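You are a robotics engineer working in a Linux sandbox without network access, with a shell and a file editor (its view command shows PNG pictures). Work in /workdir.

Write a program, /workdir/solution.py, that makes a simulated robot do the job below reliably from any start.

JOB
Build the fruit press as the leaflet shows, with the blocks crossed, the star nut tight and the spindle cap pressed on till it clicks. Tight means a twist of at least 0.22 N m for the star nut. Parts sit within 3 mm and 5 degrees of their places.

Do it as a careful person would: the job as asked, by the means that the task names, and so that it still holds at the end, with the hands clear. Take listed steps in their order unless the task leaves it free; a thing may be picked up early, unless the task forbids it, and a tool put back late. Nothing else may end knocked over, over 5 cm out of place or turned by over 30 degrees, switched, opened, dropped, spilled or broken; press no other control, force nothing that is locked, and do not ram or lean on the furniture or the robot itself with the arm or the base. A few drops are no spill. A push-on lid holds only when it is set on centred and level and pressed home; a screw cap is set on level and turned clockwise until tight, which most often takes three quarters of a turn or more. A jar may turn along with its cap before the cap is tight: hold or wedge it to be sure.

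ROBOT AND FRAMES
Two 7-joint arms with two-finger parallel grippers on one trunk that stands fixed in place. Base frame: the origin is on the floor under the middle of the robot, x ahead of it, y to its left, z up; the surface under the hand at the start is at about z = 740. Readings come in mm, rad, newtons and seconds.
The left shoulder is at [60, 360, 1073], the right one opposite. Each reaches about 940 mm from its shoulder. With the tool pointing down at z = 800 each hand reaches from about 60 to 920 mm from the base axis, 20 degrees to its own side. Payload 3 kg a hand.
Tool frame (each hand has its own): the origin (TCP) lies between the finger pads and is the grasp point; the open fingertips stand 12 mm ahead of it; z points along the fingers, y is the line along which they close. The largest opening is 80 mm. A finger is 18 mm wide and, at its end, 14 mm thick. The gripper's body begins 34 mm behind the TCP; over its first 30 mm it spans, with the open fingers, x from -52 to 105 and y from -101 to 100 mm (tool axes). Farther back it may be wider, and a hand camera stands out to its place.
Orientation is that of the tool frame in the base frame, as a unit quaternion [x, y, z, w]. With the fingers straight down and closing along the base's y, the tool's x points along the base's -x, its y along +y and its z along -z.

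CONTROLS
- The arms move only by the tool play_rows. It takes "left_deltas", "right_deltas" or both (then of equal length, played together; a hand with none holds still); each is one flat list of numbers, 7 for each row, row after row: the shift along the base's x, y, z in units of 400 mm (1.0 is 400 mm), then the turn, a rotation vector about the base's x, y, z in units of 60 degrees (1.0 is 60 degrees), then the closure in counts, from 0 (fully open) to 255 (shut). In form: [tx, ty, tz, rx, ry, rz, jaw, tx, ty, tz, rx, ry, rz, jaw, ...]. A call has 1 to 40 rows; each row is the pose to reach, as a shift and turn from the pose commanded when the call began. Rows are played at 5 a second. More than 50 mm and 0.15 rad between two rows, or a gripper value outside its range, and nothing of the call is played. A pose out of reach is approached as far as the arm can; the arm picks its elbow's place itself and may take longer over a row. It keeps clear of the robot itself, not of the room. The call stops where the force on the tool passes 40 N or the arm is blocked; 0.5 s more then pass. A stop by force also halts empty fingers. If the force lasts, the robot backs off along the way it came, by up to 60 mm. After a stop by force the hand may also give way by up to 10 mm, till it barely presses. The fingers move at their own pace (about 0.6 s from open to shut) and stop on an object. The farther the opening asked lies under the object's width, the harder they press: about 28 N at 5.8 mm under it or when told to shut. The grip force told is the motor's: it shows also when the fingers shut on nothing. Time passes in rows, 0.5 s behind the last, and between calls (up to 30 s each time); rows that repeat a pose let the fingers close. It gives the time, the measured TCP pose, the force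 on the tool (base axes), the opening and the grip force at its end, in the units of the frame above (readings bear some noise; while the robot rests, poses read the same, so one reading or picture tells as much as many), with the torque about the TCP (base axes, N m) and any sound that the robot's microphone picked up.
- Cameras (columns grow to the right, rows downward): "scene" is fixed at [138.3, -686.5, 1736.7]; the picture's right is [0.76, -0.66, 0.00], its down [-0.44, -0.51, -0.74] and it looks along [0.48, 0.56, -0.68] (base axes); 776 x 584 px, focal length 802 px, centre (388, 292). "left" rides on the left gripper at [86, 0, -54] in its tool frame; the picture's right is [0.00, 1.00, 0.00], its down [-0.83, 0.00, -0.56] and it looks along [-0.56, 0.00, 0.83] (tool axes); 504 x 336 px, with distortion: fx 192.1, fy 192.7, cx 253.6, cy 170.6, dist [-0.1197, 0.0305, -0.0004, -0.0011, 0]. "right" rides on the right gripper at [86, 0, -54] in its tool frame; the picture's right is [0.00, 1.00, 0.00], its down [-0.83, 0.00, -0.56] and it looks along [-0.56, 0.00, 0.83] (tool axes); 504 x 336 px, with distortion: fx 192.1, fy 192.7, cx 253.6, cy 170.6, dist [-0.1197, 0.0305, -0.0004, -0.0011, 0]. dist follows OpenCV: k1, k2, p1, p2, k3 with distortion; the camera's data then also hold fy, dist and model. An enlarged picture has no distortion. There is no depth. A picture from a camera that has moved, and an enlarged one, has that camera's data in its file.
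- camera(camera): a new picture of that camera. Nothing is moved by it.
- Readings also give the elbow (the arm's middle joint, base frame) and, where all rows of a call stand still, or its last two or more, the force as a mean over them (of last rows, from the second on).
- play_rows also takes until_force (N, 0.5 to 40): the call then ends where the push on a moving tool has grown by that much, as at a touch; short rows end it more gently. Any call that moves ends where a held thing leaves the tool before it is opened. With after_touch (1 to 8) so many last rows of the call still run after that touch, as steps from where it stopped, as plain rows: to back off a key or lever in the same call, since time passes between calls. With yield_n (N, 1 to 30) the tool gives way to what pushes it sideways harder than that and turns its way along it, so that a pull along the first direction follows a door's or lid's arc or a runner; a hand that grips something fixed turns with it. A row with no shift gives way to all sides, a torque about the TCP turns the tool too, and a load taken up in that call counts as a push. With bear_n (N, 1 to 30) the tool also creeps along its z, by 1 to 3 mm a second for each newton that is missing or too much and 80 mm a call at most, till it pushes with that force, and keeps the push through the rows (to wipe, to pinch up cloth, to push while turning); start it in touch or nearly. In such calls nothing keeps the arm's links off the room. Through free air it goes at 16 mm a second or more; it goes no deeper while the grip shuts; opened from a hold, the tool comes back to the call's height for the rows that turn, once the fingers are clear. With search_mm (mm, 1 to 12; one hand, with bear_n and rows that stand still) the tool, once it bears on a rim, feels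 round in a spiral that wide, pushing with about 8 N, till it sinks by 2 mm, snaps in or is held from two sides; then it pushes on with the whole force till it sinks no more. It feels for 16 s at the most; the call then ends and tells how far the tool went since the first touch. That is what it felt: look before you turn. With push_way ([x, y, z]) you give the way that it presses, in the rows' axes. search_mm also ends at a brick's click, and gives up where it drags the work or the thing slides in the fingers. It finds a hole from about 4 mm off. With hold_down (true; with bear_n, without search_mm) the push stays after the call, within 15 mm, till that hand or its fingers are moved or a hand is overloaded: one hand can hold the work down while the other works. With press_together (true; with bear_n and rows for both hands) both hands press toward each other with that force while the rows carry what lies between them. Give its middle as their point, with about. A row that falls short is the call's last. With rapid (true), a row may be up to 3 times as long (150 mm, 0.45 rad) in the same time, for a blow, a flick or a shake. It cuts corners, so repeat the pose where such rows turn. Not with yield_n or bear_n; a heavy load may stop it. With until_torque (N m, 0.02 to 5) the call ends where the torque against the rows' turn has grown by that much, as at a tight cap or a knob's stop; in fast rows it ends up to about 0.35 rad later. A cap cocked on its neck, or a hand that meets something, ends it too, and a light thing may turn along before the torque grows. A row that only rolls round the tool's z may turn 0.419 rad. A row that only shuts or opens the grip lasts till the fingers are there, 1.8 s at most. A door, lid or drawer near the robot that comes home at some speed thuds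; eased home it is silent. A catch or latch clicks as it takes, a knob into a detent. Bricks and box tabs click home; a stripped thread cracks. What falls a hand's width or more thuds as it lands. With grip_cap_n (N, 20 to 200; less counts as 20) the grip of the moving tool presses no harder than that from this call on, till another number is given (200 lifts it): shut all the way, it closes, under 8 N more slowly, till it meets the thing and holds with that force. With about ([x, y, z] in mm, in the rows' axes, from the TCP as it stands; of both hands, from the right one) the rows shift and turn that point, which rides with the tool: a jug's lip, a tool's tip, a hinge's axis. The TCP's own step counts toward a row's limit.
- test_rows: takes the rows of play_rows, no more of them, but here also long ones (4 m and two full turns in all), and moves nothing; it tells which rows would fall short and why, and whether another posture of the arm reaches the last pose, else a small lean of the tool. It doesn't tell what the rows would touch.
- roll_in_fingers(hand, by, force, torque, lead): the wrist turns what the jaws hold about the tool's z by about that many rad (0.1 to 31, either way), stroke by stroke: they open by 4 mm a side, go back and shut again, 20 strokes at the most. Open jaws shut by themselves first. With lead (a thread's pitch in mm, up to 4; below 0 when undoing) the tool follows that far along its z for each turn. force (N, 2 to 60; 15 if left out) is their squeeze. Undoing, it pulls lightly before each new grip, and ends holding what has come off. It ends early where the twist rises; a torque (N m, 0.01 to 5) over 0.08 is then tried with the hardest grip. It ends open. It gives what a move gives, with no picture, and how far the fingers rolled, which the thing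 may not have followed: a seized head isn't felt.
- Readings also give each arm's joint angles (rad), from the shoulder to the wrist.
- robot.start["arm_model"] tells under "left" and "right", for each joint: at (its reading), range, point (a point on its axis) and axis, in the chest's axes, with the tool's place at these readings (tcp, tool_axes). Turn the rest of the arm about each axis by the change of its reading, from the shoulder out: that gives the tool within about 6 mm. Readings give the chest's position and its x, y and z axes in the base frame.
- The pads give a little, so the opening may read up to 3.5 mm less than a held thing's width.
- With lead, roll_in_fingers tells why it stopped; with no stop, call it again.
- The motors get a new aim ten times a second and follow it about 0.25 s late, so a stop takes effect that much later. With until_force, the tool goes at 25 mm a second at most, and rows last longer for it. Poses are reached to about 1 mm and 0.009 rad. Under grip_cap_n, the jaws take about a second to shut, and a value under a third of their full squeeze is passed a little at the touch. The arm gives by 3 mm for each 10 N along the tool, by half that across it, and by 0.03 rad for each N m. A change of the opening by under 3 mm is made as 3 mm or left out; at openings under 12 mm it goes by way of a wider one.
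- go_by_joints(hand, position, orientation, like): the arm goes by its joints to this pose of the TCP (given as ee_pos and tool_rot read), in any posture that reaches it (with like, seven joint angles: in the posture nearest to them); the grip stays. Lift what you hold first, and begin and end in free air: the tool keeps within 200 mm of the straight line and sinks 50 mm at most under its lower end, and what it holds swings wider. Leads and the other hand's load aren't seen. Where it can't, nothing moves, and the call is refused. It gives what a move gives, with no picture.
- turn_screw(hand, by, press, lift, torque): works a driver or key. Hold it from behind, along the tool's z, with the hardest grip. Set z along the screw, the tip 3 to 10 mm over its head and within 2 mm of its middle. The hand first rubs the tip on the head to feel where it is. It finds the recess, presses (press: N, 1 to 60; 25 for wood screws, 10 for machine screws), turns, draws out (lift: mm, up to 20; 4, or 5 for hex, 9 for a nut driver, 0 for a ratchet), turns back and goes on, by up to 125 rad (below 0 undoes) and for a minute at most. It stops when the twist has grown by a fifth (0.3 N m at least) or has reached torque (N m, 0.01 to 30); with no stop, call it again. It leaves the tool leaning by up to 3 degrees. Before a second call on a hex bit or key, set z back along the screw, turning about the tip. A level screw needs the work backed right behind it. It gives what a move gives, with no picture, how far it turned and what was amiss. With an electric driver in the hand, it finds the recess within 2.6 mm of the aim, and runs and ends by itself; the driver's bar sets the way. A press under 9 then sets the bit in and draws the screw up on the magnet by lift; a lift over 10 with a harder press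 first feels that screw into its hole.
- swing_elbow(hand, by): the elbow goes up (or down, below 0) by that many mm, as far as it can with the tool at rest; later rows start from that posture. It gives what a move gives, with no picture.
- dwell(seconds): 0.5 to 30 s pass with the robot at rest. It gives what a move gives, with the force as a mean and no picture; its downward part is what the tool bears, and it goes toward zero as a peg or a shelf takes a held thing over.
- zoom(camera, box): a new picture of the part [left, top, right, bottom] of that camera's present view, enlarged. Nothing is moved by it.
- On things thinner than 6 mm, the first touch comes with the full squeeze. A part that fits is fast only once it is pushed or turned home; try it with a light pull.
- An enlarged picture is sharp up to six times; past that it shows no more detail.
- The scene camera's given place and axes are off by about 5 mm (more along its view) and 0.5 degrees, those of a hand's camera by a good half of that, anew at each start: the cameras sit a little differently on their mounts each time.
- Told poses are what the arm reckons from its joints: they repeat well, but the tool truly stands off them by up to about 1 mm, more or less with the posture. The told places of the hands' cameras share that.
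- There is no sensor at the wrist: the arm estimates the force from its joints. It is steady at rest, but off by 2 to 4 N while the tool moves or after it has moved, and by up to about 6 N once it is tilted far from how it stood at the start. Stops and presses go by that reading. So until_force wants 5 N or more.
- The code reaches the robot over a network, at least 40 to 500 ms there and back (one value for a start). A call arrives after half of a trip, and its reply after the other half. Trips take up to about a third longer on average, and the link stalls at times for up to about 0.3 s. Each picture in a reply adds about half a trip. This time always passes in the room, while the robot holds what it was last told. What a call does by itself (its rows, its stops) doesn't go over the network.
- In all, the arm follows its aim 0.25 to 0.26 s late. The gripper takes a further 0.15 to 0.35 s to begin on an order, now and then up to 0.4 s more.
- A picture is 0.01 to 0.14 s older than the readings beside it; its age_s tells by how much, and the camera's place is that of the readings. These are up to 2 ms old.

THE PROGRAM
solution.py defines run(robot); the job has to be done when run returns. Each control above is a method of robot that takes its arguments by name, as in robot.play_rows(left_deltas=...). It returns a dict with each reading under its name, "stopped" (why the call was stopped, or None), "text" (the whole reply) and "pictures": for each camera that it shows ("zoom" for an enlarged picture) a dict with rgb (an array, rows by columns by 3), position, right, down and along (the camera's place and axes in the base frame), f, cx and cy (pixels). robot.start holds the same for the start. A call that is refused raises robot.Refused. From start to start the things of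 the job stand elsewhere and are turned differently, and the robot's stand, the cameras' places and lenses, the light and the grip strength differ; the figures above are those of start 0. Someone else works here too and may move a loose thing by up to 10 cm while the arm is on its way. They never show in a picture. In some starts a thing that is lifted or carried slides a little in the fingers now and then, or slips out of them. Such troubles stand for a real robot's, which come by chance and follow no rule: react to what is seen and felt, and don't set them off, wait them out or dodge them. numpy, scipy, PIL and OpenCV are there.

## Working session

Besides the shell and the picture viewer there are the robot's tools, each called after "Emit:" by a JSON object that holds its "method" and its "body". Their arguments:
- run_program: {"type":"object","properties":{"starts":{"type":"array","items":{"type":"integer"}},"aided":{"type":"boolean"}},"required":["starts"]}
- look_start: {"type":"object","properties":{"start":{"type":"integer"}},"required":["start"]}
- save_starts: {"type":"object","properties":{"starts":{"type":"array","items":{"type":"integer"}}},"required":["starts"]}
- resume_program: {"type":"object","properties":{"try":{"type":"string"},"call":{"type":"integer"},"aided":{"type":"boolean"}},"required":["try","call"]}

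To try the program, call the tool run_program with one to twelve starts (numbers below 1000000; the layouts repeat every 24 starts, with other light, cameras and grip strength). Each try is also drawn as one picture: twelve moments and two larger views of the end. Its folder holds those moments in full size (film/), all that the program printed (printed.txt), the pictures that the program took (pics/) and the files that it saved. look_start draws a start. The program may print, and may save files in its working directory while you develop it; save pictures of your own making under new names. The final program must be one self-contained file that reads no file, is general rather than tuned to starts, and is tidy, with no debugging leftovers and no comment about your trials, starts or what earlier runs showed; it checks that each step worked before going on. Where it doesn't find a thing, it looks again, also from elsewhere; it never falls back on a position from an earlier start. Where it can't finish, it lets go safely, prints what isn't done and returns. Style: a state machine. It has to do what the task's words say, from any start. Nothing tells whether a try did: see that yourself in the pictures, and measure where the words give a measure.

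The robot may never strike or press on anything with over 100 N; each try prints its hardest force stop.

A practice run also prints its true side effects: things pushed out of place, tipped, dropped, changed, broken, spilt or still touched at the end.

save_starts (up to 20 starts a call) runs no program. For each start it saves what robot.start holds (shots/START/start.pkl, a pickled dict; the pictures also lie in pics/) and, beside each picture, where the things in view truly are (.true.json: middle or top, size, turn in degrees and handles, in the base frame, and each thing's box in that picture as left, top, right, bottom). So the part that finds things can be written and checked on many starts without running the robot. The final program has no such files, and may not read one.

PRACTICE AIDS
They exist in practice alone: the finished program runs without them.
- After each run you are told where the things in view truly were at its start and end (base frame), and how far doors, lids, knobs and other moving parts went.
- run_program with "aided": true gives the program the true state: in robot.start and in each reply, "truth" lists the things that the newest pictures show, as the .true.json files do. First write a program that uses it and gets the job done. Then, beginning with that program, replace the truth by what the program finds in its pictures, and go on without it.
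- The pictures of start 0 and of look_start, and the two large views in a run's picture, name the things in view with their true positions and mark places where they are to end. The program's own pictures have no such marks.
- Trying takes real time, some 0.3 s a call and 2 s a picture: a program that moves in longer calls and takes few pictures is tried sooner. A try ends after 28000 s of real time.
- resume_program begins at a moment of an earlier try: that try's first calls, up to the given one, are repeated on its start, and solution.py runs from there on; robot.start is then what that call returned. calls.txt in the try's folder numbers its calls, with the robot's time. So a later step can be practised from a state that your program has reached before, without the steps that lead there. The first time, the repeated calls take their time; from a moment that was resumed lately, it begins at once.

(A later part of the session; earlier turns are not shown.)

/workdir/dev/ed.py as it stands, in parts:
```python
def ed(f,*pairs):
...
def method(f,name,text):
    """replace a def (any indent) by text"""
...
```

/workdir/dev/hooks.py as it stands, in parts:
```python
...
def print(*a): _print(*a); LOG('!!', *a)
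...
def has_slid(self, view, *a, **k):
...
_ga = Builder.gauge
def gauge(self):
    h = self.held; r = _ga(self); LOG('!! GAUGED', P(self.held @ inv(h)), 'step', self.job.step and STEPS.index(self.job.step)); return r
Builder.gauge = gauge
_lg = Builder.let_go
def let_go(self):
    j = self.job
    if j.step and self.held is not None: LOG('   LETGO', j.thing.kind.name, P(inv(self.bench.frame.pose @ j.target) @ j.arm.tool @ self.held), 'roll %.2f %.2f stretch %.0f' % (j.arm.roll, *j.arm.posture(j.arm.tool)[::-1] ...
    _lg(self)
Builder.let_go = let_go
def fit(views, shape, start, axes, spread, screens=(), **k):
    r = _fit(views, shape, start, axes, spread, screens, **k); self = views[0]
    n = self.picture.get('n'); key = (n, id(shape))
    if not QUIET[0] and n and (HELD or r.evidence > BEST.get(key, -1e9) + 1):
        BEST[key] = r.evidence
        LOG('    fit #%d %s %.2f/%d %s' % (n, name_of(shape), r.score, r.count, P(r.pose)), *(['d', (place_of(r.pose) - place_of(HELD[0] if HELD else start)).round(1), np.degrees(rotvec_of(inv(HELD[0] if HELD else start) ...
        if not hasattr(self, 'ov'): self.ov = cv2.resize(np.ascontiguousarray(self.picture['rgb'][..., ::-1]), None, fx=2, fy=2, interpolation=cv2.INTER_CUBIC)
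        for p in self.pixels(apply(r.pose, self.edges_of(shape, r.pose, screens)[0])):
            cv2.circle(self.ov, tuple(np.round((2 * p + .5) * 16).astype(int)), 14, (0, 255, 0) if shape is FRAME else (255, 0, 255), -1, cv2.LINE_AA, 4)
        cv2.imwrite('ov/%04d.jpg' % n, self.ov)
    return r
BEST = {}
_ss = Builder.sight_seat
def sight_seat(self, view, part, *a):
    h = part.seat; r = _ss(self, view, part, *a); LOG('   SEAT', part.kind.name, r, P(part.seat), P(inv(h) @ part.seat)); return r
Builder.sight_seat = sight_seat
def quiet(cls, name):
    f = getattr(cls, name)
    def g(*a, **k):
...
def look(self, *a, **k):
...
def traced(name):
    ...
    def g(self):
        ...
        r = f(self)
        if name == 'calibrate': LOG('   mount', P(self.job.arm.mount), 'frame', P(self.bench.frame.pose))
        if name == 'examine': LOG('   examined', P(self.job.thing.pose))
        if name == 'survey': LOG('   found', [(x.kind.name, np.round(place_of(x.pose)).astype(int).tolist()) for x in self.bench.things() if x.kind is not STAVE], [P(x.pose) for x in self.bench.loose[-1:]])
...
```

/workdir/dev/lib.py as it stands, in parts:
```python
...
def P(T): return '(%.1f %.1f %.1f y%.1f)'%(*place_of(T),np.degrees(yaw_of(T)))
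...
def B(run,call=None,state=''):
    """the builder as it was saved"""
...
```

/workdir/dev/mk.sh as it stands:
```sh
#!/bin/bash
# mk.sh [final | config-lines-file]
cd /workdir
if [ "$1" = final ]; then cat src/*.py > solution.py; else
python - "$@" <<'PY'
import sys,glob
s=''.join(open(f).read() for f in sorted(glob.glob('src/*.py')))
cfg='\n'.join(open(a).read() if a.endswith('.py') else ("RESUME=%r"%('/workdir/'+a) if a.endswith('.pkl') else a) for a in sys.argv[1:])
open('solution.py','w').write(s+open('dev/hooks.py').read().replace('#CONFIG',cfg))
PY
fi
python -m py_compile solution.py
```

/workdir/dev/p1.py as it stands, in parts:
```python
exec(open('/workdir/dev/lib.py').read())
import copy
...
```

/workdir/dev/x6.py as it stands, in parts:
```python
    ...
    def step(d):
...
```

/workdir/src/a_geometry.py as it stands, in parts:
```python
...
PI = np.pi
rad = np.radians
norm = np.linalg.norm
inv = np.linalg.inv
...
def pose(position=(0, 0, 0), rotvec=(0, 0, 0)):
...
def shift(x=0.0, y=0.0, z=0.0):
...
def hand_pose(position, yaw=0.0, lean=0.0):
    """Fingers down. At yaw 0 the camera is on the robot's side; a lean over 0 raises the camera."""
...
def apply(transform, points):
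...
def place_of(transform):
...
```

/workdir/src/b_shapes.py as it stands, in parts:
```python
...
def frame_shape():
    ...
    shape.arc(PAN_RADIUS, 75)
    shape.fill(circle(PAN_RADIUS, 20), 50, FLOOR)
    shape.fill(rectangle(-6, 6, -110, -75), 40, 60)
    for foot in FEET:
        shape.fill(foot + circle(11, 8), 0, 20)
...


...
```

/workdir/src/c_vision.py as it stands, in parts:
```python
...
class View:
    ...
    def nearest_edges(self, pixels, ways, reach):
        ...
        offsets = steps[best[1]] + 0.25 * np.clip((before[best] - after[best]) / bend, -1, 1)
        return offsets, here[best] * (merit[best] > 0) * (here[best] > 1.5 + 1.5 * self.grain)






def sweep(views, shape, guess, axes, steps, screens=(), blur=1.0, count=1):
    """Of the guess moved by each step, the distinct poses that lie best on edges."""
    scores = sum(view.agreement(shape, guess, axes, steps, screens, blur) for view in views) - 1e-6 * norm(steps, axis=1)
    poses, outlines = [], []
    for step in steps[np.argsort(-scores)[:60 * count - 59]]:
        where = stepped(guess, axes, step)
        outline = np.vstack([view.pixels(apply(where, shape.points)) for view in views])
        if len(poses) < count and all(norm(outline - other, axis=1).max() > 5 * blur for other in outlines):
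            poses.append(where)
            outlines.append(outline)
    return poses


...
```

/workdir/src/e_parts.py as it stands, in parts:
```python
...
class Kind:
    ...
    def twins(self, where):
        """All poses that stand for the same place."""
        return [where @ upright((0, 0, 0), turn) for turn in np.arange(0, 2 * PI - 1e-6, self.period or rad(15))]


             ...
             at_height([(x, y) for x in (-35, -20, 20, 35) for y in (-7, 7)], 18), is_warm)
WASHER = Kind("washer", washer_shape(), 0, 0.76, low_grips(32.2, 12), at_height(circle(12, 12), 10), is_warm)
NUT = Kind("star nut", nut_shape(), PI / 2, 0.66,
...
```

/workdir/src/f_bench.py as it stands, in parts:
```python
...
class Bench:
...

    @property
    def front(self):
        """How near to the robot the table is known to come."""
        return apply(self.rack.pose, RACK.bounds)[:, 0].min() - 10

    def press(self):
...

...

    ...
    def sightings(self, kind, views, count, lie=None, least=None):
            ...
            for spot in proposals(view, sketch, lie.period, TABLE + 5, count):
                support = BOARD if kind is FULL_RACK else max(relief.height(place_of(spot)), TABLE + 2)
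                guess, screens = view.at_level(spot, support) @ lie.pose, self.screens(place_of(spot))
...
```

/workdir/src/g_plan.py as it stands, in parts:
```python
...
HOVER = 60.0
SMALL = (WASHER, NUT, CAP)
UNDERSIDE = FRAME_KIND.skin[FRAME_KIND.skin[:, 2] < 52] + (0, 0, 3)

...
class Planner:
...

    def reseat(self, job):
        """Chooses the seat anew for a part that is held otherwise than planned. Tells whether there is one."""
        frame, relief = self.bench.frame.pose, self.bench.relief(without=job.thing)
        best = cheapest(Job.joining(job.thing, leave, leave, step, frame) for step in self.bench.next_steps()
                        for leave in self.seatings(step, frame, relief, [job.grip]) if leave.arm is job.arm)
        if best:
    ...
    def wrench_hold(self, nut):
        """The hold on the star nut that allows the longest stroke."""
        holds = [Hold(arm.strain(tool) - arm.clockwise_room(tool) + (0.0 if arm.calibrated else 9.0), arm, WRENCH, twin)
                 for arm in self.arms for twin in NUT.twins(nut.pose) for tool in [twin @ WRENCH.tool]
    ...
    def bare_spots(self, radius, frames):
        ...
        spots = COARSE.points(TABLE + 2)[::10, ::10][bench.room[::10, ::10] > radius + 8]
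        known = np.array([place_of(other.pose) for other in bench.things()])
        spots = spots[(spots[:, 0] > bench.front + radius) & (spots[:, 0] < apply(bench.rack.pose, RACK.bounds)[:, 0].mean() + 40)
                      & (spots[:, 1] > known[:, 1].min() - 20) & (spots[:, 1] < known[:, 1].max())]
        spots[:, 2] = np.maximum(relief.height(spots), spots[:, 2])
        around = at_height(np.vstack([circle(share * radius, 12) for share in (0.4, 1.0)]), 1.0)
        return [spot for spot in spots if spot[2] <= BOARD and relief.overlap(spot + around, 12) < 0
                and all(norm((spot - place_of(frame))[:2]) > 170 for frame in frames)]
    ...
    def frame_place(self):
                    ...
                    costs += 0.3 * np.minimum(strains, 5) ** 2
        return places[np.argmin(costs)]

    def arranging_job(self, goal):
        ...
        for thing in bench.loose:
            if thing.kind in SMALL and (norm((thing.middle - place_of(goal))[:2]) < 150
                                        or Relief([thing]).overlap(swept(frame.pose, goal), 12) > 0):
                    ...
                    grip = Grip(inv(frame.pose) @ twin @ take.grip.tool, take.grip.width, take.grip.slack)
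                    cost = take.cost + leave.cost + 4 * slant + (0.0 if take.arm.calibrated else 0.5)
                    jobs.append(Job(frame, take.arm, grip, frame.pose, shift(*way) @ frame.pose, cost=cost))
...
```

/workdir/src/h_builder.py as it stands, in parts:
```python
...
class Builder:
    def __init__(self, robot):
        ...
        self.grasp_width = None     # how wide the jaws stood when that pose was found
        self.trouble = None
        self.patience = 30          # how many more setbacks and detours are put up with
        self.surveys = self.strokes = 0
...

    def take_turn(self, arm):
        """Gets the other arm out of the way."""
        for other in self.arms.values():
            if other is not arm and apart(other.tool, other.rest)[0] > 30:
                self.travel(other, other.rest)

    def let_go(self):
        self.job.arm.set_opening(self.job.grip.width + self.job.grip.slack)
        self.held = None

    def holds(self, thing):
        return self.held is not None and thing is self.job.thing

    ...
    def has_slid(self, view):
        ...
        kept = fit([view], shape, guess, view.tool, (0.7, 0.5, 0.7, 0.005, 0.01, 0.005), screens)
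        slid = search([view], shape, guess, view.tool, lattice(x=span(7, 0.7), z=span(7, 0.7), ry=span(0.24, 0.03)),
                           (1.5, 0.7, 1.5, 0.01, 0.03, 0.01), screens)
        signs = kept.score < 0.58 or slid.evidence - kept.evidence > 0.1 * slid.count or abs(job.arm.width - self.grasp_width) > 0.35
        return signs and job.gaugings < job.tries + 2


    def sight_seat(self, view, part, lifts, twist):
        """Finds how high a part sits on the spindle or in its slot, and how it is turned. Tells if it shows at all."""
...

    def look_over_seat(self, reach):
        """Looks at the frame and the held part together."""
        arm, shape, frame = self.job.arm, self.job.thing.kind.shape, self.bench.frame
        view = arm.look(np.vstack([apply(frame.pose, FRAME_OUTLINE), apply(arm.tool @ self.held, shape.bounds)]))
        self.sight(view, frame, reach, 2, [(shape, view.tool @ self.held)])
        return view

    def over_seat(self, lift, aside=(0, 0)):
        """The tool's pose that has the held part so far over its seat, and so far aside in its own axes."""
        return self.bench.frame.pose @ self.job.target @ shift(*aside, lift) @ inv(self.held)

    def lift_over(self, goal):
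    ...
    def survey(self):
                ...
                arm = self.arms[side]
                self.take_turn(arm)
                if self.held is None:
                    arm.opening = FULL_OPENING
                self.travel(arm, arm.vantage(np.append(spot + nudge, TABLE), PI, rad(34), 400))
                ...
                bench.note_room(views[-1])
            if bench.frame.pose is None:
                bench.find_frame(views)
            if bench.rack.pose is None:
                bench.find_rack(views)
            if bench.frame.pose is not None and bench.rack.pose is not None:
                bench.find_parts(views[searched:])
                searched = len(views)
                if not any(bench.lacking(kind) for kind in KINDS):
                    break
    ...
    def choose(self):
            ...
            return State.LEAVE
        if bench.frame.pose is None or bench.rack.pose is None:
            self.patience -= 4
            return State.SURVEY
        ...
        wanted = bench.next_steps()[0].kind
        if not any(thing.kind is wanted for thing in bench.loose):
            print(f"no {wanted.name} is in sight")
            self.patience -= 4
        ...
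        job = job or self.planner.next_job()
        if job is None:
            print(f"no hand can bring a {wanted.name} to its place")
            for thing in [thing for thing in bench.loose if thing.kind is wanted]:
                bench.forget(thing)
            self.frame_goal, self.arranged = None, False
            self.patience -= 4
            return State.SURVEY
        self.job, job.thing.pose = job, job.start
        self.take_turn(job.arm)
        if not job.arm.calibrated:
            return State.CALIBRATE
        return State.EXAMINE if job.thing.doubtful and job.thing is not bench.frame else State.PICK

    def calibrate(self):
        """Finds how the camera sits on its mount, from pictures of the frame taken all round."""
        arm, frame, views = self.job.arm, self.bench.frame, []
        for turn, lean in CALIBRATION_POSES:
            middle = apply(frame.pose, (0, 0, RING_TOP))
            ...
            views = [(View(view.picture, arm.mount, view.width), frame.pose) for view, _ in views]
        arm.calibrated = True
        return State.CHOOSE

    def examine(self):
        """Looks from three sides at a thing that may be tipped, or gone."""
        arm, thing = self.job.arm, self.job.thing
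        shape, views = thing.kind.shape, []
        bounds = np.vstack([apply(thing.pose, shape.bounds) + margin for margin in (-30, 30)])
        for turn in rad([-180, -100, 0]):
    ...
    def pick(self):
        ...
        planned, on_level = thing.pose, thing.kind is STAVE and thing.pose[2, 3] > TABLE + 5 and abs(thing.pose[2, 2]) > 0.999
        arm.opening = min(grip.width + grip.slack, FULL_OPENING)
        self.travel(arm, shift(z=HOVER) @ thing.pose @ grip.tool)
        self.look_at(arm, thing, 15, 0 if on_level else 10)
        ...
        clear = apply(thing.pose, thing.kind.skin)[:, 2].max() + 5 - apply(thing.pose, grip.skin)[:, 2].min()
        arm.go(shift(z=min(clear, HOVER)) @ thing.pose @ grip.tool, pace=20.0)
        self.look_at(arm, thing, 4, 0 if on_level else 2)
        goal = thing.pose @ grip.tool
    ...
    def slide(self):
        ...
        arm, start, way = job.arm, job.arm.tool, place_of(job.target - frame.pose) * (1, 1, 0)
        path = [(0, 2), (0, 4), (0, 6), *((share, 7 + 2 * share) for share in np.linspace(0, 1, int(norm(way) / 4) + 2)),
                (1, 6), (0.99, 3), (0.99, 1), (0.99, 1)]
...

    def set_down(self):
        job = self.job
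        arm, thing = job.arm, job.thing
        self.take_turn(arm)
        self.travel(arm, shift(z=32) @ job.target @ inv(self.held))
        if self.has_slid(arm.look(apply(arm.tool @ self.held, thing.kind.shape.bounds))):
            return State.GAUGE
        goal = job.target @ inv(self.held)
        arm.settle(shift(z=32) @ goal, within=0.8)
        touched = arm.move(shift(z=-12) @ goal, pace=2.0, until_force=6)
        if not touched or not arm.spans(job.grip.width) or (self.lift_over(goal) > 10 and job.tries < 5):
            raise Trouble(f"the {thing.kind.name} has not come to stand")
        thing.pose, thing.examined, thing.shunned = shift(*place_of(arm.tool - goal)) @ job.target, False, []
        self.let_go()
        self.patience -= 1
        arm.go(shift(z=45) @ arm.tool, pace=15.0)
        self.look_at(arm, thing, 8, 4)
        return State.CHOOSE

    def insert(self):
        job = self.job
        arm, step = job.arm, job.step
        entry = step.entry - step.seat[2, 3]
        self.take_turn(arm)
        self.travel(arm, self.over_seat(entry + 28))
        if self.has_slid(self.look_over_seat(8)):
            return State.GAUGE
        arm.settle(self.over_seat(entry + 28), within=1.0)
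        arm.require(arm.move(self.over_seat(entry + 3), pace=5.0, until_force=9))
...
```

```bash
cd /workdir; export OMP_NUM_THREADS=1 OPENBLAS_NUM_THREADS=1; cat > /tmp/e.py <<'EOF'
import sys;sys.path.insert(0,'/workdir/dev')
from ed import *
ed('b','''    shape.fill(circle(PAN_RADIUS, 20), 50, FLOOR)
''','''    shape.fill(circle(PAN_RADIUS, 20), 50, FLOOR)
    shape.pieces.append((circle(PAN_RADIUS, 20), FLOOR, 75))
''')
ed('c','''self.grain)






def sweep''','''self.grain)


def sweep''')
method('c','sweep','''
def sweep(views, shape, guess, axes, steps, screens=(), blur=1.0, count=1):
    """Of the guess moved by each step, the poses that lie better on edges than all near them."""
    scores = sum(view.agreement(shape, guess, axes, steps, screens, blur) for view in views) - 1e-6 * norm(steps, axis=1)
    steps = steps[np.argsort(-scores)[:400 * count - 399]]
    corners = apply(inv(axes) @ guess, shape.bounds) @ Rotation.from_rotvec(-steps[:, 3:]).as_matrix() + steps[:, None, :3]
    outlines = np.hstack([view.pixels(apply(axes, corners)).reshape(len(steps), -1) for view in views])
    outdone = KDTree(outlines).query_pairs(3.5 * blur, p=np.inf, output_type="ndarray")[:, 1]
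    return [stepped(guess, axes, step) for step in np.delete(steps, outdone, axis=0)[:count]]
''')
ed('d','''    @property
    def rest(self):
        return hand_pose((430, self.sense * 420, 1060), -self.sense * PI / 2)

''','')
ed('e','''0.76, low_grips(32.2, 12), at_height(circle(12, 12), 10), is_warm)''','''0.76, low_grips(32.2, 12) + low_grips(32.2, 12, ahead=8, cost=0.5, builds=False)[2:],
              at_height(circle(12, 12), 10), is_warm)''')
ed('f','max(relief.height(place_of(spot)), TABLE + 2)','max(relief.height(place_of(spot), 6), TABLE + 2)')
ed('g','''    def reseat(self, job):
        """Chooses the seat anew for a part that is held otherwise than planned. Tells whether there is one."""''',
'''    def reseat(self, job, grip):
        """Chooses the seat anew for a part that is held in that grip. Tells whether there is one."""''',
'self.seatings(step, frame, relief, [job.grip])','self.seatings(step, frame, relief, [grip])',
'arm.strain(tool) - arm.clockwise_room(tool) + (0.0 if arm.calibrated else 9.0)','arm.strain(tool) - arm.clockwise_room(tool)',
''' + 4 * slant + (0.0 if take.arm.calibrated else 0.5)''',' + 4 * slant',
'''        known = np.array([place_of(other.pose) for other in bench.things()])
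''','',
'''(spots[:, 1] > known[:, 1].min() - 20) & (spots[:, 1] < known[:, 1].max())]''','''(spots[:, 1] > bench.frame.pose[1, 3] - 400) & (spots[:, 1] < bench.rack.pose[1, 3] + 220)]''',
'spot[2] <= BOARD and','spot[2] <= BOARD + 2 and',
'''        return places[np.argmin(costs)]
''','''        places = places[np.argsort(costs)[:min(30, np.isfinite(costs).sum()) or 1]]
        return next((place for place in places if self.leaves_in_reach(place, small)), places[0])

    def leaves_in_reach(self, frame, things):
        """Whether those of the things that needn't make way can still be taken once the press is built at that pose."""
        press = [Thing(FRAME_KIND, frame), *(Thing(STAVE, frame @ step.seat) for step in STEPS if step.kind is STAVE)]
        relief = Relief([self.bench.rack, *press])
        return all(self.holds(thing.kind.twins(thing.pose), relief, thing.kind.grips) for thing in things
                   if norm((thing.middle - place_of(frame))[:2]) > ELBOW_ROOM)
''',
'''(norm((thing.middle - place_of(goal))[:2]) < 150''','''(norm((thing.middle - place_of(goal))[:2]) <= ELBOW_ROOM''',
'''SMALL = (WASHER, NUT, CAP)
''','''ELBOW_ROOM = 150.0      # round the frame's axis, where no small part should lie
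SMALL = (WASHER, NUT, CAP)
''')
method('h','take_turn','''
    def take_turn(self, arm):
        """Gets the other arm out of the way, to its own side of the work."""
        other, rack = self.other(arm), self.bench.rack.pose
        rest = hand_pose((630, (0.0 if rack is None else rack[1, 3] - 290) + other.sense * 400, 1080), -other.sense * PI / 2)
        if apart(other.tool, rest)[0] > 30:
            self.travel(other, rest)

    def other(self, arm):
        return next(other for other in self.arms.values() if other is not arm)
''')
ed('h','''    def holds(self, thing):
''','''    def grasp(self):
        """The grip that the hand really has."""
        return Grip(inv(self.held), self.job.grip.width, self.job.grip.slack)

    def holds(self, thing):
''',
'''job.tries + 2


    def sight_seat''','''job.tries + 2

    def sight_seat''',
'''span(0.24, 0.03)),
                           (1.5''','''span(0.24, 0.03)),
                      (1.5''',
'''            if bench.rack.pose is None:
                bench.find_rack(views)
            if bench.frame.pose is not None and bench.rack.pose is not None:
''','''            if bench.frame.pose is None:
                continue
            if not self.calibrated():
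                return State.CALIBRATE
            if bench.rack.pose is None:
                bench.find_rack(views)
            if bench.rack.pose is not None:
''',
'''    def grasp(self):''','''    def calibrated(self):
        return all(arm.calibrated for arm in self.arms.values())

    def grasp(self):''',
'''        if bench.frame.pose is None or bench.rack.pose is None:
''','''        if bench.frame.pose is not None and not self.calibrated():
            return State.CALIBRATE
        if bench.frame.pose is None or bench.rack.pose is None:
''',
'''        if job is None:
            print(f"no hand can bring a {wanted.name} to its place")
            for thing in [thing for thing in bench.loose if thing.kind is wanted]:
                bench.forget(thing)
            self.frame_goal, self.arranged = None, False
            self.patience -= 4
            return State.SURVEY
        self.job, job.thing.pose = job, job.start
        self.take_turn(job.arm)
        if not job.arm.calibrated:
            return State.CALIBRATE
        return State.EXAMINE if job.thing.doubtful and job.thing is not bench.frame else State.PICK
''','''        if job is None:
            print(f"no hand can bring a {wanted.name} to its place")
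            self.patience -= 2
            self.suspect = next((thing for thing in things if not thing.examined), None)
            if self.suspect:
                return State.EXAMINE
            for thing in things:
                bench.forget(thing)
            self.frame_goal, self.arranged = None, False
            return State.SURVEY
        self.job, self.suspect, job.thing.pose = job, job.thing, job.start
        return State.EXAMINE if job.thing.doubtful and job.thing is not bench.frame else State.PICK
''',
'''        if not any(thing.kind is wanted for thing in bench.loose):
''','''        things = [thing for thing in bench.loose if thing.kind is wanted]
        if not things:
''',
'''        self.trouble = None
''','''        self.suspect = None         # the thing to be examined
        self.trouble = None
''',
'''        """Finds how the camera sits on its mount, from pictures of the frame taken all round."""
        arm, frame, views = self.job.arm, self.bench.frame, []
''','''        """Finds how a camera sits on its mount, from pictures of the frame taken all round."""
        arm, frame, views = [arm for arm in self.arms.values() if not arm.calibrated][-1], self.bench.frame, []
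        self.take_turn(arm)
''',
'''        arm.calibrated = True
        return State.CHOOSE''','''        arm.calibrated = True
        return State.SURVEY if self.calibrated() else State.CALIBRATE''',
'''        arm, thing = self.job.arm, self.job.thing
        shape, views = thing.kind.shape, []
''','''        thing = self.suspect
        arm, shape, views = min(self.arms.values(), key=lambda arm: norm(thing.middle - arm.shoulder)), thing.kind.shape, []
        self.take_turn(arm)
''',
'''        arm.opening = min(grip.width + grip.slack, FULL_OPENING)
''','''        self.take_turn(arm)
        arm.opening = min(grip.width + grip.slack, FULL_OPENING)
''',
'''        arm.go(shift(z=min(clear, HOVER)) @ thing.pose @ grip.tool, pace=20.0)
''','''        if arm.move(shift(z=min(clear, HOVER)) @ thing.pose @ grip.tool, pace=5.0, until_force=10):
            thing.shunned.append(arm.tool)
            raise Trouble(f"the hand met something on its way to the {thing.kind.name}", suspect=thing)
''',
'int(norm(way) / 4) + 2','int(norm(way) / 2) + 2',
'''        if self.has_slid(self.look_over_seat(8)):
            return State.GAUGE
''','''        view, frame_shows = self.look_over_seat(8)
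        if self.has_slid(view):
            return State.GAUGE
        if not frame_shows:
            self.travel(arm, shift(*place_of(self.bench.frame.pose - view.camera)[:2]) @ arm.tool)
            self.look_over_seat(8)
            self.travel(arm, self.over_seat(entry + 28))
''')
method('h','look_over_seat','''
    def look_over_seat(self, reach):
        """A view of the frame and the held part, and whether enough of the frame shows to bring its pose up to date."""
        arm, shape, frame = self.job.arm, self.job.thing.kind.shape, self.bench.frame
        view = arm.look(np.vstack([apply(frame.pose, FRAME_OUTLINE), apply(arm.tool @ self.held, shape.bounds)]))
        screens = [(shape, view.tool @ self.held)]
        frame_shows = len(view.edges_of(FRAME, frame.pose, screens)[0]) > 100
        if frame_shows:
            self.sight(view, frame, reach, 2, screens)
        return view, frame_shows
''')
method('h','gauge','''
    def gauge(self):
        """Shows the held thing to the other hand's camera, which tells its tilt; the hand's own then tells its place."""
        job = self.job
        arm, other, shape = job.arm, self.other(job.arm), job.thing.kind.shape
        job.gaugings += 1
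        self.travel(arm, hand_pose((660, self.bench.rack.pose[1, 3] - 280 + arm.sense * 190, 960), PI, rad(35)))
        guess, axes = arm.tool @ self.held, arm.tool
        bounds = np.vstack([apply(guess, shape.bounds) + margin for margin in (-25, 25)])
        self.travel(other, other.vantage(bounds.mean(0), -other.sense * PI / 2, rad(-35), 420))
        across, own = other.look(bounds), arm.look(bounds)
        screens = hand_screens(arm.tool, arm.width) + [(part.kind.shape, part.pose) for part in self.bench.press()]
        shifts, stiff = lattice(x=span(6, 0.6), z=span(6, 0.6)), (1.5, 0.5, 1.5, 0.003, 0.003, 0.003)
        kept = search([across], shape, guess, axes, shifts, stiff, screens), fit([own], shape, guess, axes, (0.5, *stiff[1:]))
        choices = []
        for tilt in (-0.6, 0.0, 0.6):
            tilted = search([across], shape, stepped(guess, axes, (0, 0, 0, 0, tilt, 0)), axes,
                            lattice(x=span(20, 1), z=span(20, 1), ry=span(0.33, 0.03)), (3, 0.5, 3, 0.003, 0.05, 0.003), screens)
            choices.append((tilted, search([own], shape, tilted.pose, axes, shifts, stiff)))
        slid = max(choices, key=lambda pair: sum(found.evidence for found in pair))
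        self.grasp_width = arm.width
        if sum(found.evidence for found in slid) > sum(max(found.evidence, 0) + 0.05 * found.count for found in kept):
            self.held = inv(axes) @ slid[1].pose
            if job.step and not self.planner.reseat(job, self.grasp()):
                job.step, job.target = None, job.start
        return State.CHOOSE
''')
method('h','set_down','''
    def set_down(self):
        """Lowers the held thing till it touches, and lets go. One that the hand can't bring level is left to settle."""
        job = self.job
        arm, thing = job.arm, job.thing
        level = hold_at(arm, self.grasp(), [job.target], self.bench.relief(without=thing), 3) is not None
        goal = job.target @ (inv(self.held) if level else job.grip.tool)
        self.take_turn(arm)
        self.travel(arm, shift(z=HOVER) @ goal)
        if self.has_slid(arm.look(apply(arm.tool @ self.held, thing.kind.shape.bounds))):
            return State.GAUGE
        arm.settle(shift(z=HOVER) @ goal, within=0.8)
        touched = arm.move(shift(z=14) @ goal, pace=5.0, until_force=8) or arm.move(shift(z=-14) @ goal, pace=2.0, until_force=6)
        early, last_try = self.lift_over(goal) > 10, job.tries >= 5 or self.patience <= 0
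        if not arm.spans(job.grip.width) or ((not touched or (early and level)) and not last_try):
            raise Trouble(f"the {thing.kind.name} has not come to stand")
        thing.pose = job.target if early else shift(*place_of(arm.tool - goal)) @ job.target
        thing.doubtful, thing.examined, thing.shunned = early or not level, False, []
        self.let_go()
        self.patience -= 1
        arm.go(shift(z=45) @ arm.tool, pace=15.0)
        self.look_at(arm, thing, 8, 4)
        return State.CHOOSE
''')
EOF
python /tmp/e.py; sed -i "s|if name == 'calibrate': LOG('   mount', P(self.job.arm.mount), 'frame'|if name == 'calibrate': LOG('   mount', [P(a.mount) for a in self.arms.values()], 'frame'|; s|LOG('   examined', P(self.job.thing.pose))|LOG('   examined', P(self.suspect.pose))|" dev/hooks.py; dev/mk.sh; python dev/p1.py 023 > /tmp/o1 2>&1 & python dev/p1.py 027 > /tmp/o2 2>&1; wait; cat /tmp/o1 /tmp/o2 | sed 's/ [LR]0:[01]\.[0-9]//g' | cut -c1-330
```

```text
START 023_start24 (746.5 89.3 742.0 y-82.8) (626.5 82.3 742.0 y-82.8) 0.2s []
   frL2:1.2->(626.5 82.3 742.0 y-82.8) drR0:0.8 haR0:2.1 haR12:2.7->(640.0 -220.0 742.0 y60.0) haL0:2.1 blR0:1.1 blR0:1.0 waL2:0.0 stL6:1.6->(640.0 360.0 750.0 y180.0) stL2:0.0 spL2:0.3
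START 023_start25 (741.6 119.4 742.0 y-65.8) (631.6 112.4 742.0 y-65.8) 0.3s []
   frL2:0.3->(631.6 112.4 742.0 y-65.8) drR0:0.8 haR0:2.2 haR12:2.9->(660.0 -220.0 742.0 y60.0) haL0:2.4 L0:2.0 blR0:1.1 blR0:0.4 waL3:0.1 stL5:1.0->(640.0 380.0 750.0 y-150.0) stL2:0.0 spL3:1.2
START 023_start26 (745.9 -21.4 742.0 y-101.4) (625.9 -35.4 742.0 y-101.4) 0.2s []
   frR2:0.7->(625.9 -35.4 742.0 y-101.4) drR0:0.8 haR0:2.0 haR12:2.6->(660.0 -380.0 742.0 y-150.0) haR0:2.1 blR0:1.1 blR0:0.4 waL4:0.6 stL2:0.0 spL2:0.3
START 023_start27 (733.8 -53.7 742.0 y-91.5) (623.8 -32.7 742.0 y-91.5) 0.2s []
   waL2:0.6->(640.0 180.0 750.0 y-135.0) frL2:1.5->(623.8 -32.7 742.0 y-91.5) drR0:0.8 haR0:2.1 haR12:2.6->(660.0 -380.0 742.0 y-150.0) haR0:2.1 L0:3.4 blR0:1.1 blR0:0.4 waL2:0.0 stL3:0.4 spR2:0.3
START 023_start28 (731.0 107.0 742.0 y-92.1) (631.0 65.0 742.0 y-92.1) 0.2s []
   frL2:1.2->(631.0 65.0 742.0 y-92.1) drR0:0.8 haR0:2.1 haR12:3.1->(660.0 -240.0 742.0 y-150.0) haR0:2.6 L0:2.1 blR0:1.1 blR0:1.1 waL3:1.1 stL2:0.0 spL3:0.8
START 023_start29 (748.8 -30.4 742.0 y-94.4) (628.8 -37.4 742.0 y-94.4) 0.3s []
   frR2:0.9->(628.8 -37.4 742.0 y-94.4) drR0:0.8 haR0:2.0 haR12:2.6->(660.0 -380.0 742.0 y-150.0) haR0:2.1 L0:2.8 blR0:1.1 blR0:0.3 waL2:0.0 stL2:0.0 spL2:0.3
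START 023_start30 (756.7 177.8 742.0 y-74.5) (646.7 156.8 742.0 y-74.5) 0.1s []
   spL2:0.7->(660.0 500.0 750.0 y-150.0)[4s] frL2:1.1->(646.7 156.8 742.0 y-74.5) drR0:0.8 haR0:2.7 haR12:2.6->(660.0 -160.0 742.0 y90.0) haL0:2.1 L0:3.0 blR0:0.8 blR0:0.7 waL2:0.0 stL2:0.0 spL2:0.3
START 023_start31 (738.9 59.5 742.0 y-90.1) (628.9 59.5 742.0 y-90.1) 0.2s []
   frL2:1.7->(628.9 59.5 742.0 y-90.1) drR0:0.8 haR0:2.1 haR12:3.0->(660.0 -260.0 742.0 y-150.0) haR0:2.5 blR0:1.1 blR0:0.9 waL2:0.0 stL5:2.9->(660.0 280.0 750.0 y-150.0) stL2:0.0 spL2:0.3
START 023_start32 (754.7 51.0 742.0 y-77.3) (634.7 51.0 742.0 y-77.3) 0.2s []
   frL2:0.9->(634.7 51.0 742.0 y-77.3) drR0:0.8 haR0:2.1 haR12:3.2->(660.0 -280.0 742.0 y-150.0) haR0:2.7 L0:2.2->(620.0 280.0 750.0 y-150.0) blR0:0.8 blR0:0.4 waL2:0.0 stL3:0.5 spL3:1.1
START 023_start33 (732.2 -43.9 742.0 y-92.0) (622.2 -36.9 742.0 y-92.0) 0.1s []
   spL2:1.3->(640.0 180.0 750.0 y-135.0)[3s] frR2:1.7->(622.2 -36.9 742.0 y-92.0) drR0:0.8 haR0:2.0 haR12:2.6->(660.0 -380.0 742.0 y-150.0) haR0:2.1->(640.0 260.0 750.0 y-150.0) blR0:0.8 blR0:0.3 waL3:0.7 stL6:4.2->(640.0 240.0 750.0 y-120.0) stL2:0.0 spL2:0.3
START 023_start34 (748.7 16.1 742.0 y-96.7) (618.7 9.1 742.0 y-96.7) 0.1s []
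   stL2:0.6->(620.0 220.0 750.0 y-150.0) frR2:1.5->(618.7 9.1 742.0 y-96.7) drR0:0.8 haR0:2.0 haR12:2.6->(660.0 -320.0 742.0 y-150.0) haR0:2.1 L0:2.0 L0:2.1 blR0:1.1 blR0:0.4 waL2:0.0 stL2:0.0 spL2:0.3
START 023_start35 (749.6 43.2 742.0 y-95.7) (629.6 22.2 742.0 y-95.7) 0.2s []
   frR2:1.2->(629.6 22.2 742.0 y-95.7) drR0:0.8 haR0:2.3 haR12:2.6->(680.0 -280.0 742.0 y-150.0) haR0:2.1 L0:2.1 blR0:1.2 blR0:0.5 waL3:0.1 stL5:1.4->(620.0 320.0 750.0 y-150.0) stL2:0.0 spL2:0.3
START 027_start12 (737.6 -38.4 742.0 y-105.4) (617.6 -45.4 742.0 y-105.4) 0.2s []
   frR2:0.6->(617.6 -45.4 742.0 y-105.4) drR0:0.8 haR0:2.0 haR12:2.6->(660.0 -380.0 742.0 y-150.0) haR0:2.1 blR0:0.8 blR0:0.4 waL2:0.0 stR5:1.0->(620.0 180.0 750.0 y120.0) stL2:0.0 spL3:2.4
START 027_start13 (744.3 18.8 742.0 y-88.9) (634.3 18.8 742.0 y-88.9) 0.2s []
   frL2:1.5->(634.3 18.8 742.0 y-88.9) drR0:0.8 haR0:2.1 haR12:2.6->(680.0 -320.0 742.0 y-150.0) haR0:2.1 L0:2.1 L0:3.0 blR0:1.1 blR0:0.3 waL7:2.5->(760.0 500.0 742.0 y-135.0) waL2:0.0 stL5:1.0->(660.0 300.0 750.0 y-150.0) stL2:0.0 spL3:1.2
START 027_start14 (755.2 -49.3 742.0 y-112.1) (645.2 -70.3 742.0 y-112.1) 0.2s []
   frL2:1.9->(645.2 -70.3 742.0 y-112.1) drR0:0.8 haR0:2.3 haR12:2.6->(680.0 -380.0 742.0 y-150.0) haR0:2.1 L0:2.7 L0:3.6 blR0:0.8 blR0:0.4 waL2:0.0 stL3:0.5 spL2:0.3
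START 027_start15 (726.0 91.7 742.0 y-97.9) (626.0 49.7 742.0 y-97.9) 0.2s []
   frL2:1.3->(626.0 49.7 742.0 y-97.9) drR0:0.8 haR0:2.3 haR12:2.7->(680.0 -240.0 742.0 y-150.0) haR0:2.1 L0:3.5 blR0:1.2 blR0:1.0 waL3:1.0 stL3:3.0 spL3:0.5
START 027_start16 (733.9 -46.7 742.0 y-82.9) (633.9 -81.7 742.0 y-82.9) 0.3s []
   frR2:1.1->(633.9 -81.7 742.0 y-82.9) drR0:0.9 haR0:2.1 haR12:2.6->(660.0 -380.0 742.0 y-150.0) haR0:2.1 L0:3.0->(640.0 260.0 750.0 y-150.0) blR0:1.2 blR0:0.4 waL2:0.1 stL3:2.2 spL3:0.8
START 027_start17 (758.2 99.8 742.0 y-87.7) (628.2 78.8 742.0 y-87.7) 0.2s []
   frR2:1.9->(628.2 78.8 742.0 y-87.7) drR0:0.8 haR0:2.1 haR12:2.6->(660.0 -200.0 742.0 y60.0) haL0:2.1 blR0:2.1 blR0:1.2 waL2:0.0 stL2:0.4 spL2:0.3
START 027_start18 (760.9 107.9 742.0 y-90.3) (630.9 65.9 742.0 y-90.3) 3.4s []
   frR2:1.1->(630.9 65.9 742.0 y-90.3) drR0:0.8 haR0:2.3 haR12:2.9->(660.0 -220.0 742.0 y60.0) haL0:2.4 blR0:1.2 blR0:1.1 waL4:0.3 stL3:2.2 !!NONE
START 027_start19 (744.0 14.5 742.0 y-106.8) (644.0 -13.5 742.0 y-106.8) 0.2s []
   waL2:0.5->(640.0 220.0 750.0 y-135.0) spL2:0.6->(660.0 260.0 750.0 y-150.0)[3s] frL2:1.9->(644.0 -13.5 742.0 y-106.8) drR0:0.8 haR0:2.0 haR12:2.6->(660.0 -320.0 742.0 y-150.0) haR0:2.1 L0:4.5 blR0:2.3 blR0:0.6 waL2:0.0 stL5:1.0->(660.0 340.0 750.0 y-150.0) stL2:0.0 spL2:0.3
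START 027_start20 (752.5 51.6 742.0 y-91.9) (642.5 23.6 742.0 y-91.9) 0.2s []
   frR2:1.2->(642.5 23.6 742.0 y-91.9) drR0:0.8 haR0:2.2 haR12:2.8->(660.0 -260.0 742.0 y-150.0) haR0:2.3 L0:2.4 blR0:1.2 blR0:0.7 waL2:0.0 stL2:0.0 spL3:0.9
START 027_start21 (757.5 45.6 742.0 y-88.3) (627.5 59.6 742.0 y-88.3) 0.1s []
   stL2:0.5->(640.0 260.0 750.0 y-120.0) frL2:1.1->(627.5 59.6 742.0 y-88.3) drR0:0.8 haR0:2.1 haR12:3.0->(660.0 -280.0 742.0 y-150.0) haR0:2.5 blR0:1.1 blR0:0.8 waL3:0.2 stL2:0.0 spL2:0.3
START 027_start22 (741.4 80.1 742.0 y-80.2) (641.4 59.1 742.0 y-80.2) 1.8s []
   frL2:1.5->(641.4 59.1 742.0 y-80.2) drR0:0.8 haR0:2.1 haR12:3.3->(660.0 -240.0 742.0 y60.0) haL0:2.7->(640.0 260.0 750.0 y-150.0) blR0:0.9 blR0:0.7 !!NONE
START 027_start23 (748.7 17.4 742.0 y-101.3) (638.7 -3.6 742.0 y-101.3) 0.2s []
   frL2:1.1->(638.7 -3.6 742.0 y-101.3) drR0:0.8 haR0:2.0 haR12:2.6->(660.0 -340.0 742.0 y-150.0) haR0:2.1 L0:2.1 blR0:0.8 blR0:0.4 waL2:0.0 stL3:0.4 spL2:0.6
```

```bash
cd /workdir; export OMP_NUM_THREADS=1 OPENBLAS_NUM_THREADS=1; cat > dev/p5.py <<'EOF'
exec(open('/workdir/dev/lib.py').read())
for run,kind in (('027_start18/',CAP),('027_start22/',WASHER)):
    f=sorted(glob.glob('/workdir/runs/'+run+'st/*_choose.pkl'))[0]
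    b=B(run,int(os.path.basename(f)[:4]),'choose');bench=b.bench;th=[t for t in bench.loose if t.kind is kind][0]
    goal=b.planner.frame_place();arm=b.arms['left'];print(run,P(th.pose),'in rack',P(inv(bench.rack.pose)@th.pose),'rack',P(bench.rack.pose),'frame',P(goal),[(t.kind.name,P(t.pose)) for t in bench.loose if t.kind in SMALL])
    press = [Thing(FRAME_KIND, goal), *(Thing(STAVE, goal @ step.seat) for step in STEPS if step.kind is STAVE)]
    rel=Relief([bench.rack,*press])
    for i,g in enumerate(kind.grips):
        rows=[]
        for tw in kind.twins(th.pose):
            T=tw@g.tool;s=max(arm.strain(T),arm.strain(shift(z=60)@T))
            rows.append((round(float(np.degrees(yaw_of(T)))),round(float(arm.posture(T)[0])),round(float(s),1),round(rel.overlap(apply(tw,g.skin),0),1),round(rel.overlap(arm.forearm(T),0))))
        rows.sort(key=lambda r:(r[2],r[1]));print(' ',i,rows[:5])
EOF
python dev/p5.py
```

```text
027_start18/ (675.8 520.0 742.0 y-0.0) in rack (-107.6 133.2 -8.0 y-0.1) rack (783.5 386.8 750.0 y0.1) frame (630.9 65.9 742.0 y-90.3) [('star nut', '(888.3 503.9 742.0 y77.6)'), ('washer', '(859.2 590.0 742.0 y0.0)'), ('spindle cap', '(675.8 520.0 742.0 y-0.0)')]
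  0 [(15, 498, 0.0, 6.1, -108), (0, 499, 0.0, 6.1, -111), (30, 500, 0.0, 6.1, -99), (45, 505, 0.0, 6.1, -97), (-15, 505, 0.0, 6.1, -117)]
  1 [(0, 559, 0.0, 6.0, -152), (15, 559, 0.0, 6.0, -152), (30, 559, 0.0, 6.0, -152), (45, 559, 0.0, 6.0, -152), (60, 559, 0.0, 6.0, -152)]
  2 [(-165, 517, 0.0, 6.1, -134), (180, 518, 0.0, 6.1, -131), (-150, 518, 0.0, 6.1, -129), (-135, 523, 0.0, 6.1, -117), (-120, 530, 0.0, 6.1, -118)]
  3 [(-165, 493, 0.0, 6.1, -99), (-150, 495, 0.0, 6.1, -89), (-135, 501, 0.0, 6.1, -87), (-120, 512, 0.0, 6.1, -90), (-105, 528, 0.0, 6.1, -87)]
  4 [(-135, 491, 0.0, 6.2, -45), (-120, 503, 0.0, 6.2, -54), (135, 522, 0.0, 6.2, -112), (-105, 523, 0.0, 6.2, -65), (120, 549, 0.0, 6.2, -124)]
  5 [(75, 697, 0.9, 8.8, -105), (-45, 699, 0.9, 36.8, -25), (90, 653, 1.0, 6.8, -97), (-60, 656, 1.0, 36.8, -31), (105, 608, 1.3, 8.8, -89)]
  6 [(-165, 649, inf, 254.2, 191), (180, 652, inf, 254.2, 192), (-150, 652, inf, 254.2, 201), (165, 662, inf, 246.0, 195), (-135, 663, inf, 254.2, 212)]
027_start22/ (892.9 148.2 742.0 y-0.0) in rack (111.0 -190.2 -8.0 y-0.1) rack (781.8 338.3 750.0 y0.1) frame (641.4 59.1 742.0 y-80.2) [('star nut', '(899.4 440.0 742.0 y45.6)'), ('washer', '(892.9 148.2 742.0 y-0.0)'), ('spindle cap', '(578.6 478.7 742.0 y-0.0)')]
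  0 [(-15, 712, inf, -3.9, 21), (0, 714, inf, -3.9, 30), (-30, 714, inf, 6.6, -4), (15, 720, inf, -3.9, 45), (-45, 721, inf, 6.6, -40)]
  1 [(0, 779, inf, -4.0, -42), (15, 779, inf, -4.0, -42), (30, 779, inf, -4.0, -42), (45, 779, inf, -4.0, -42), (60, 779, inf, -4.0, -42)]
  2 [(165, 734, inf, -3.9, -12), (150, 736, inf, -3.9, -22), (180, 736, inf, -3.9, 2), (-165, 740, inf, -3.9, 5), (135, 741, inf, -3.9, -38)]
  3 [(165, 707, 0.9, -3.9, 29), (180, 709, 0.9, -3.9, 51), (150, 709, 1.2, -3.9, 2), (-165, 715, inf, -3.9, 55), (135, 716, inf, -3.9, -36)]
  4 [(165, 693, 0.5, -3.8, 80), (180, 695, 0.6, -3.8, 97), (-165, 701, 0.7, -3.8, 110), (150, 695, 1.5, -3.8, 39), (135, 702, inf, -3.8, -24)]
  5 [(165, 727, inf, -3.9, -12), (180, 728, inf, -3.9, 2), (150, 729, inf, -3.9, -22), (-165, 733, inf, -3.9, 7), (135, 734, inf, -3.9, -39)]
  6 [(165, 699, 0.7, -3.9, 29), (180, 701, 0.7, -3.9, 52), (-165, 709, 0.9, -3.9, 67), (150, 702, 1.0, -3.9, 1), (135, 710, inf, -3.9, -37)]
  7 [(165, 686, 0.3, -3.8, 80), (180, 687, 0.4, -3.8, 97), (-165, 694, 0.6, -3.8, 110), (-150, 709, 0.9, -3.8, 124), (150, 688, 1.3, -3.8, 39)]
```

```bash
cd /workdir; export OMP_NUM_THREADS=1 OPENBLAS_NUM_THREADS=1; sed -i 's/self.period or rad(15))/self.period or rad(10))/' src/e_parts.py; python dev/p1.py 027_start22 027_start13 027_start15 | sed 's/ [LR]0:[01]\.[0-9]//g' | cut -c1-330; dev/mk.sh
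```

```text
START 027_start22 (741.4 80.1 742.0 y-80.2) (641.4 59.1 742.0 y-80.2) 0.2s []
   frL2:1.5->(641.4 59.1 742.0 y-80.2) drR0:0.8 haR0:2.1 haR12:3.3->(660.0 -240.0 742.0 y60.0) haL0:2.7->(640.0 260.0 750.0 y-150.0) blR0:0.9 blR0:0.7 waL4:4.3 stL3:1.8 spL3:0.4
START 027_start13 (744.3 18.8 742.0 y-88.9) (634.3 18.8 742.0 y-88.9) 0.2s []
   frL2:1.5->(634.3 18.8 742.0 y-88.9) drR0:0.8 haR0:2.1 haR12:2.6->(680.0 -320.0 742.0 y-150.0) haR0:2.1 L0:2.1 L0:3.0 blR0:1.1 blR0:0.3 waL7:2.5->(760.0 500.0 742.0 y-140.0) waL2:0.0 stL5:1.0->(660.0 300.0 750.0 y-150.0) stL2:0.0 spL3:1.1
START 027_start15 (726.0 91.7 742.0 y-97.9) (626.0 49.7 742.0 y-97.9) 0.2s []
   frL2:1.3->(626.0 49.7 742.0 y-97.9) drR0:0.8 haR0:2.3 haR12:2.7->(680.0 -240.0 742.0 y-150.0) haR0:2.1 L0:3.5 blR0:1.2 blR0:1.0 waL3:0.8 stL3:3.0 spL3:0.5
```

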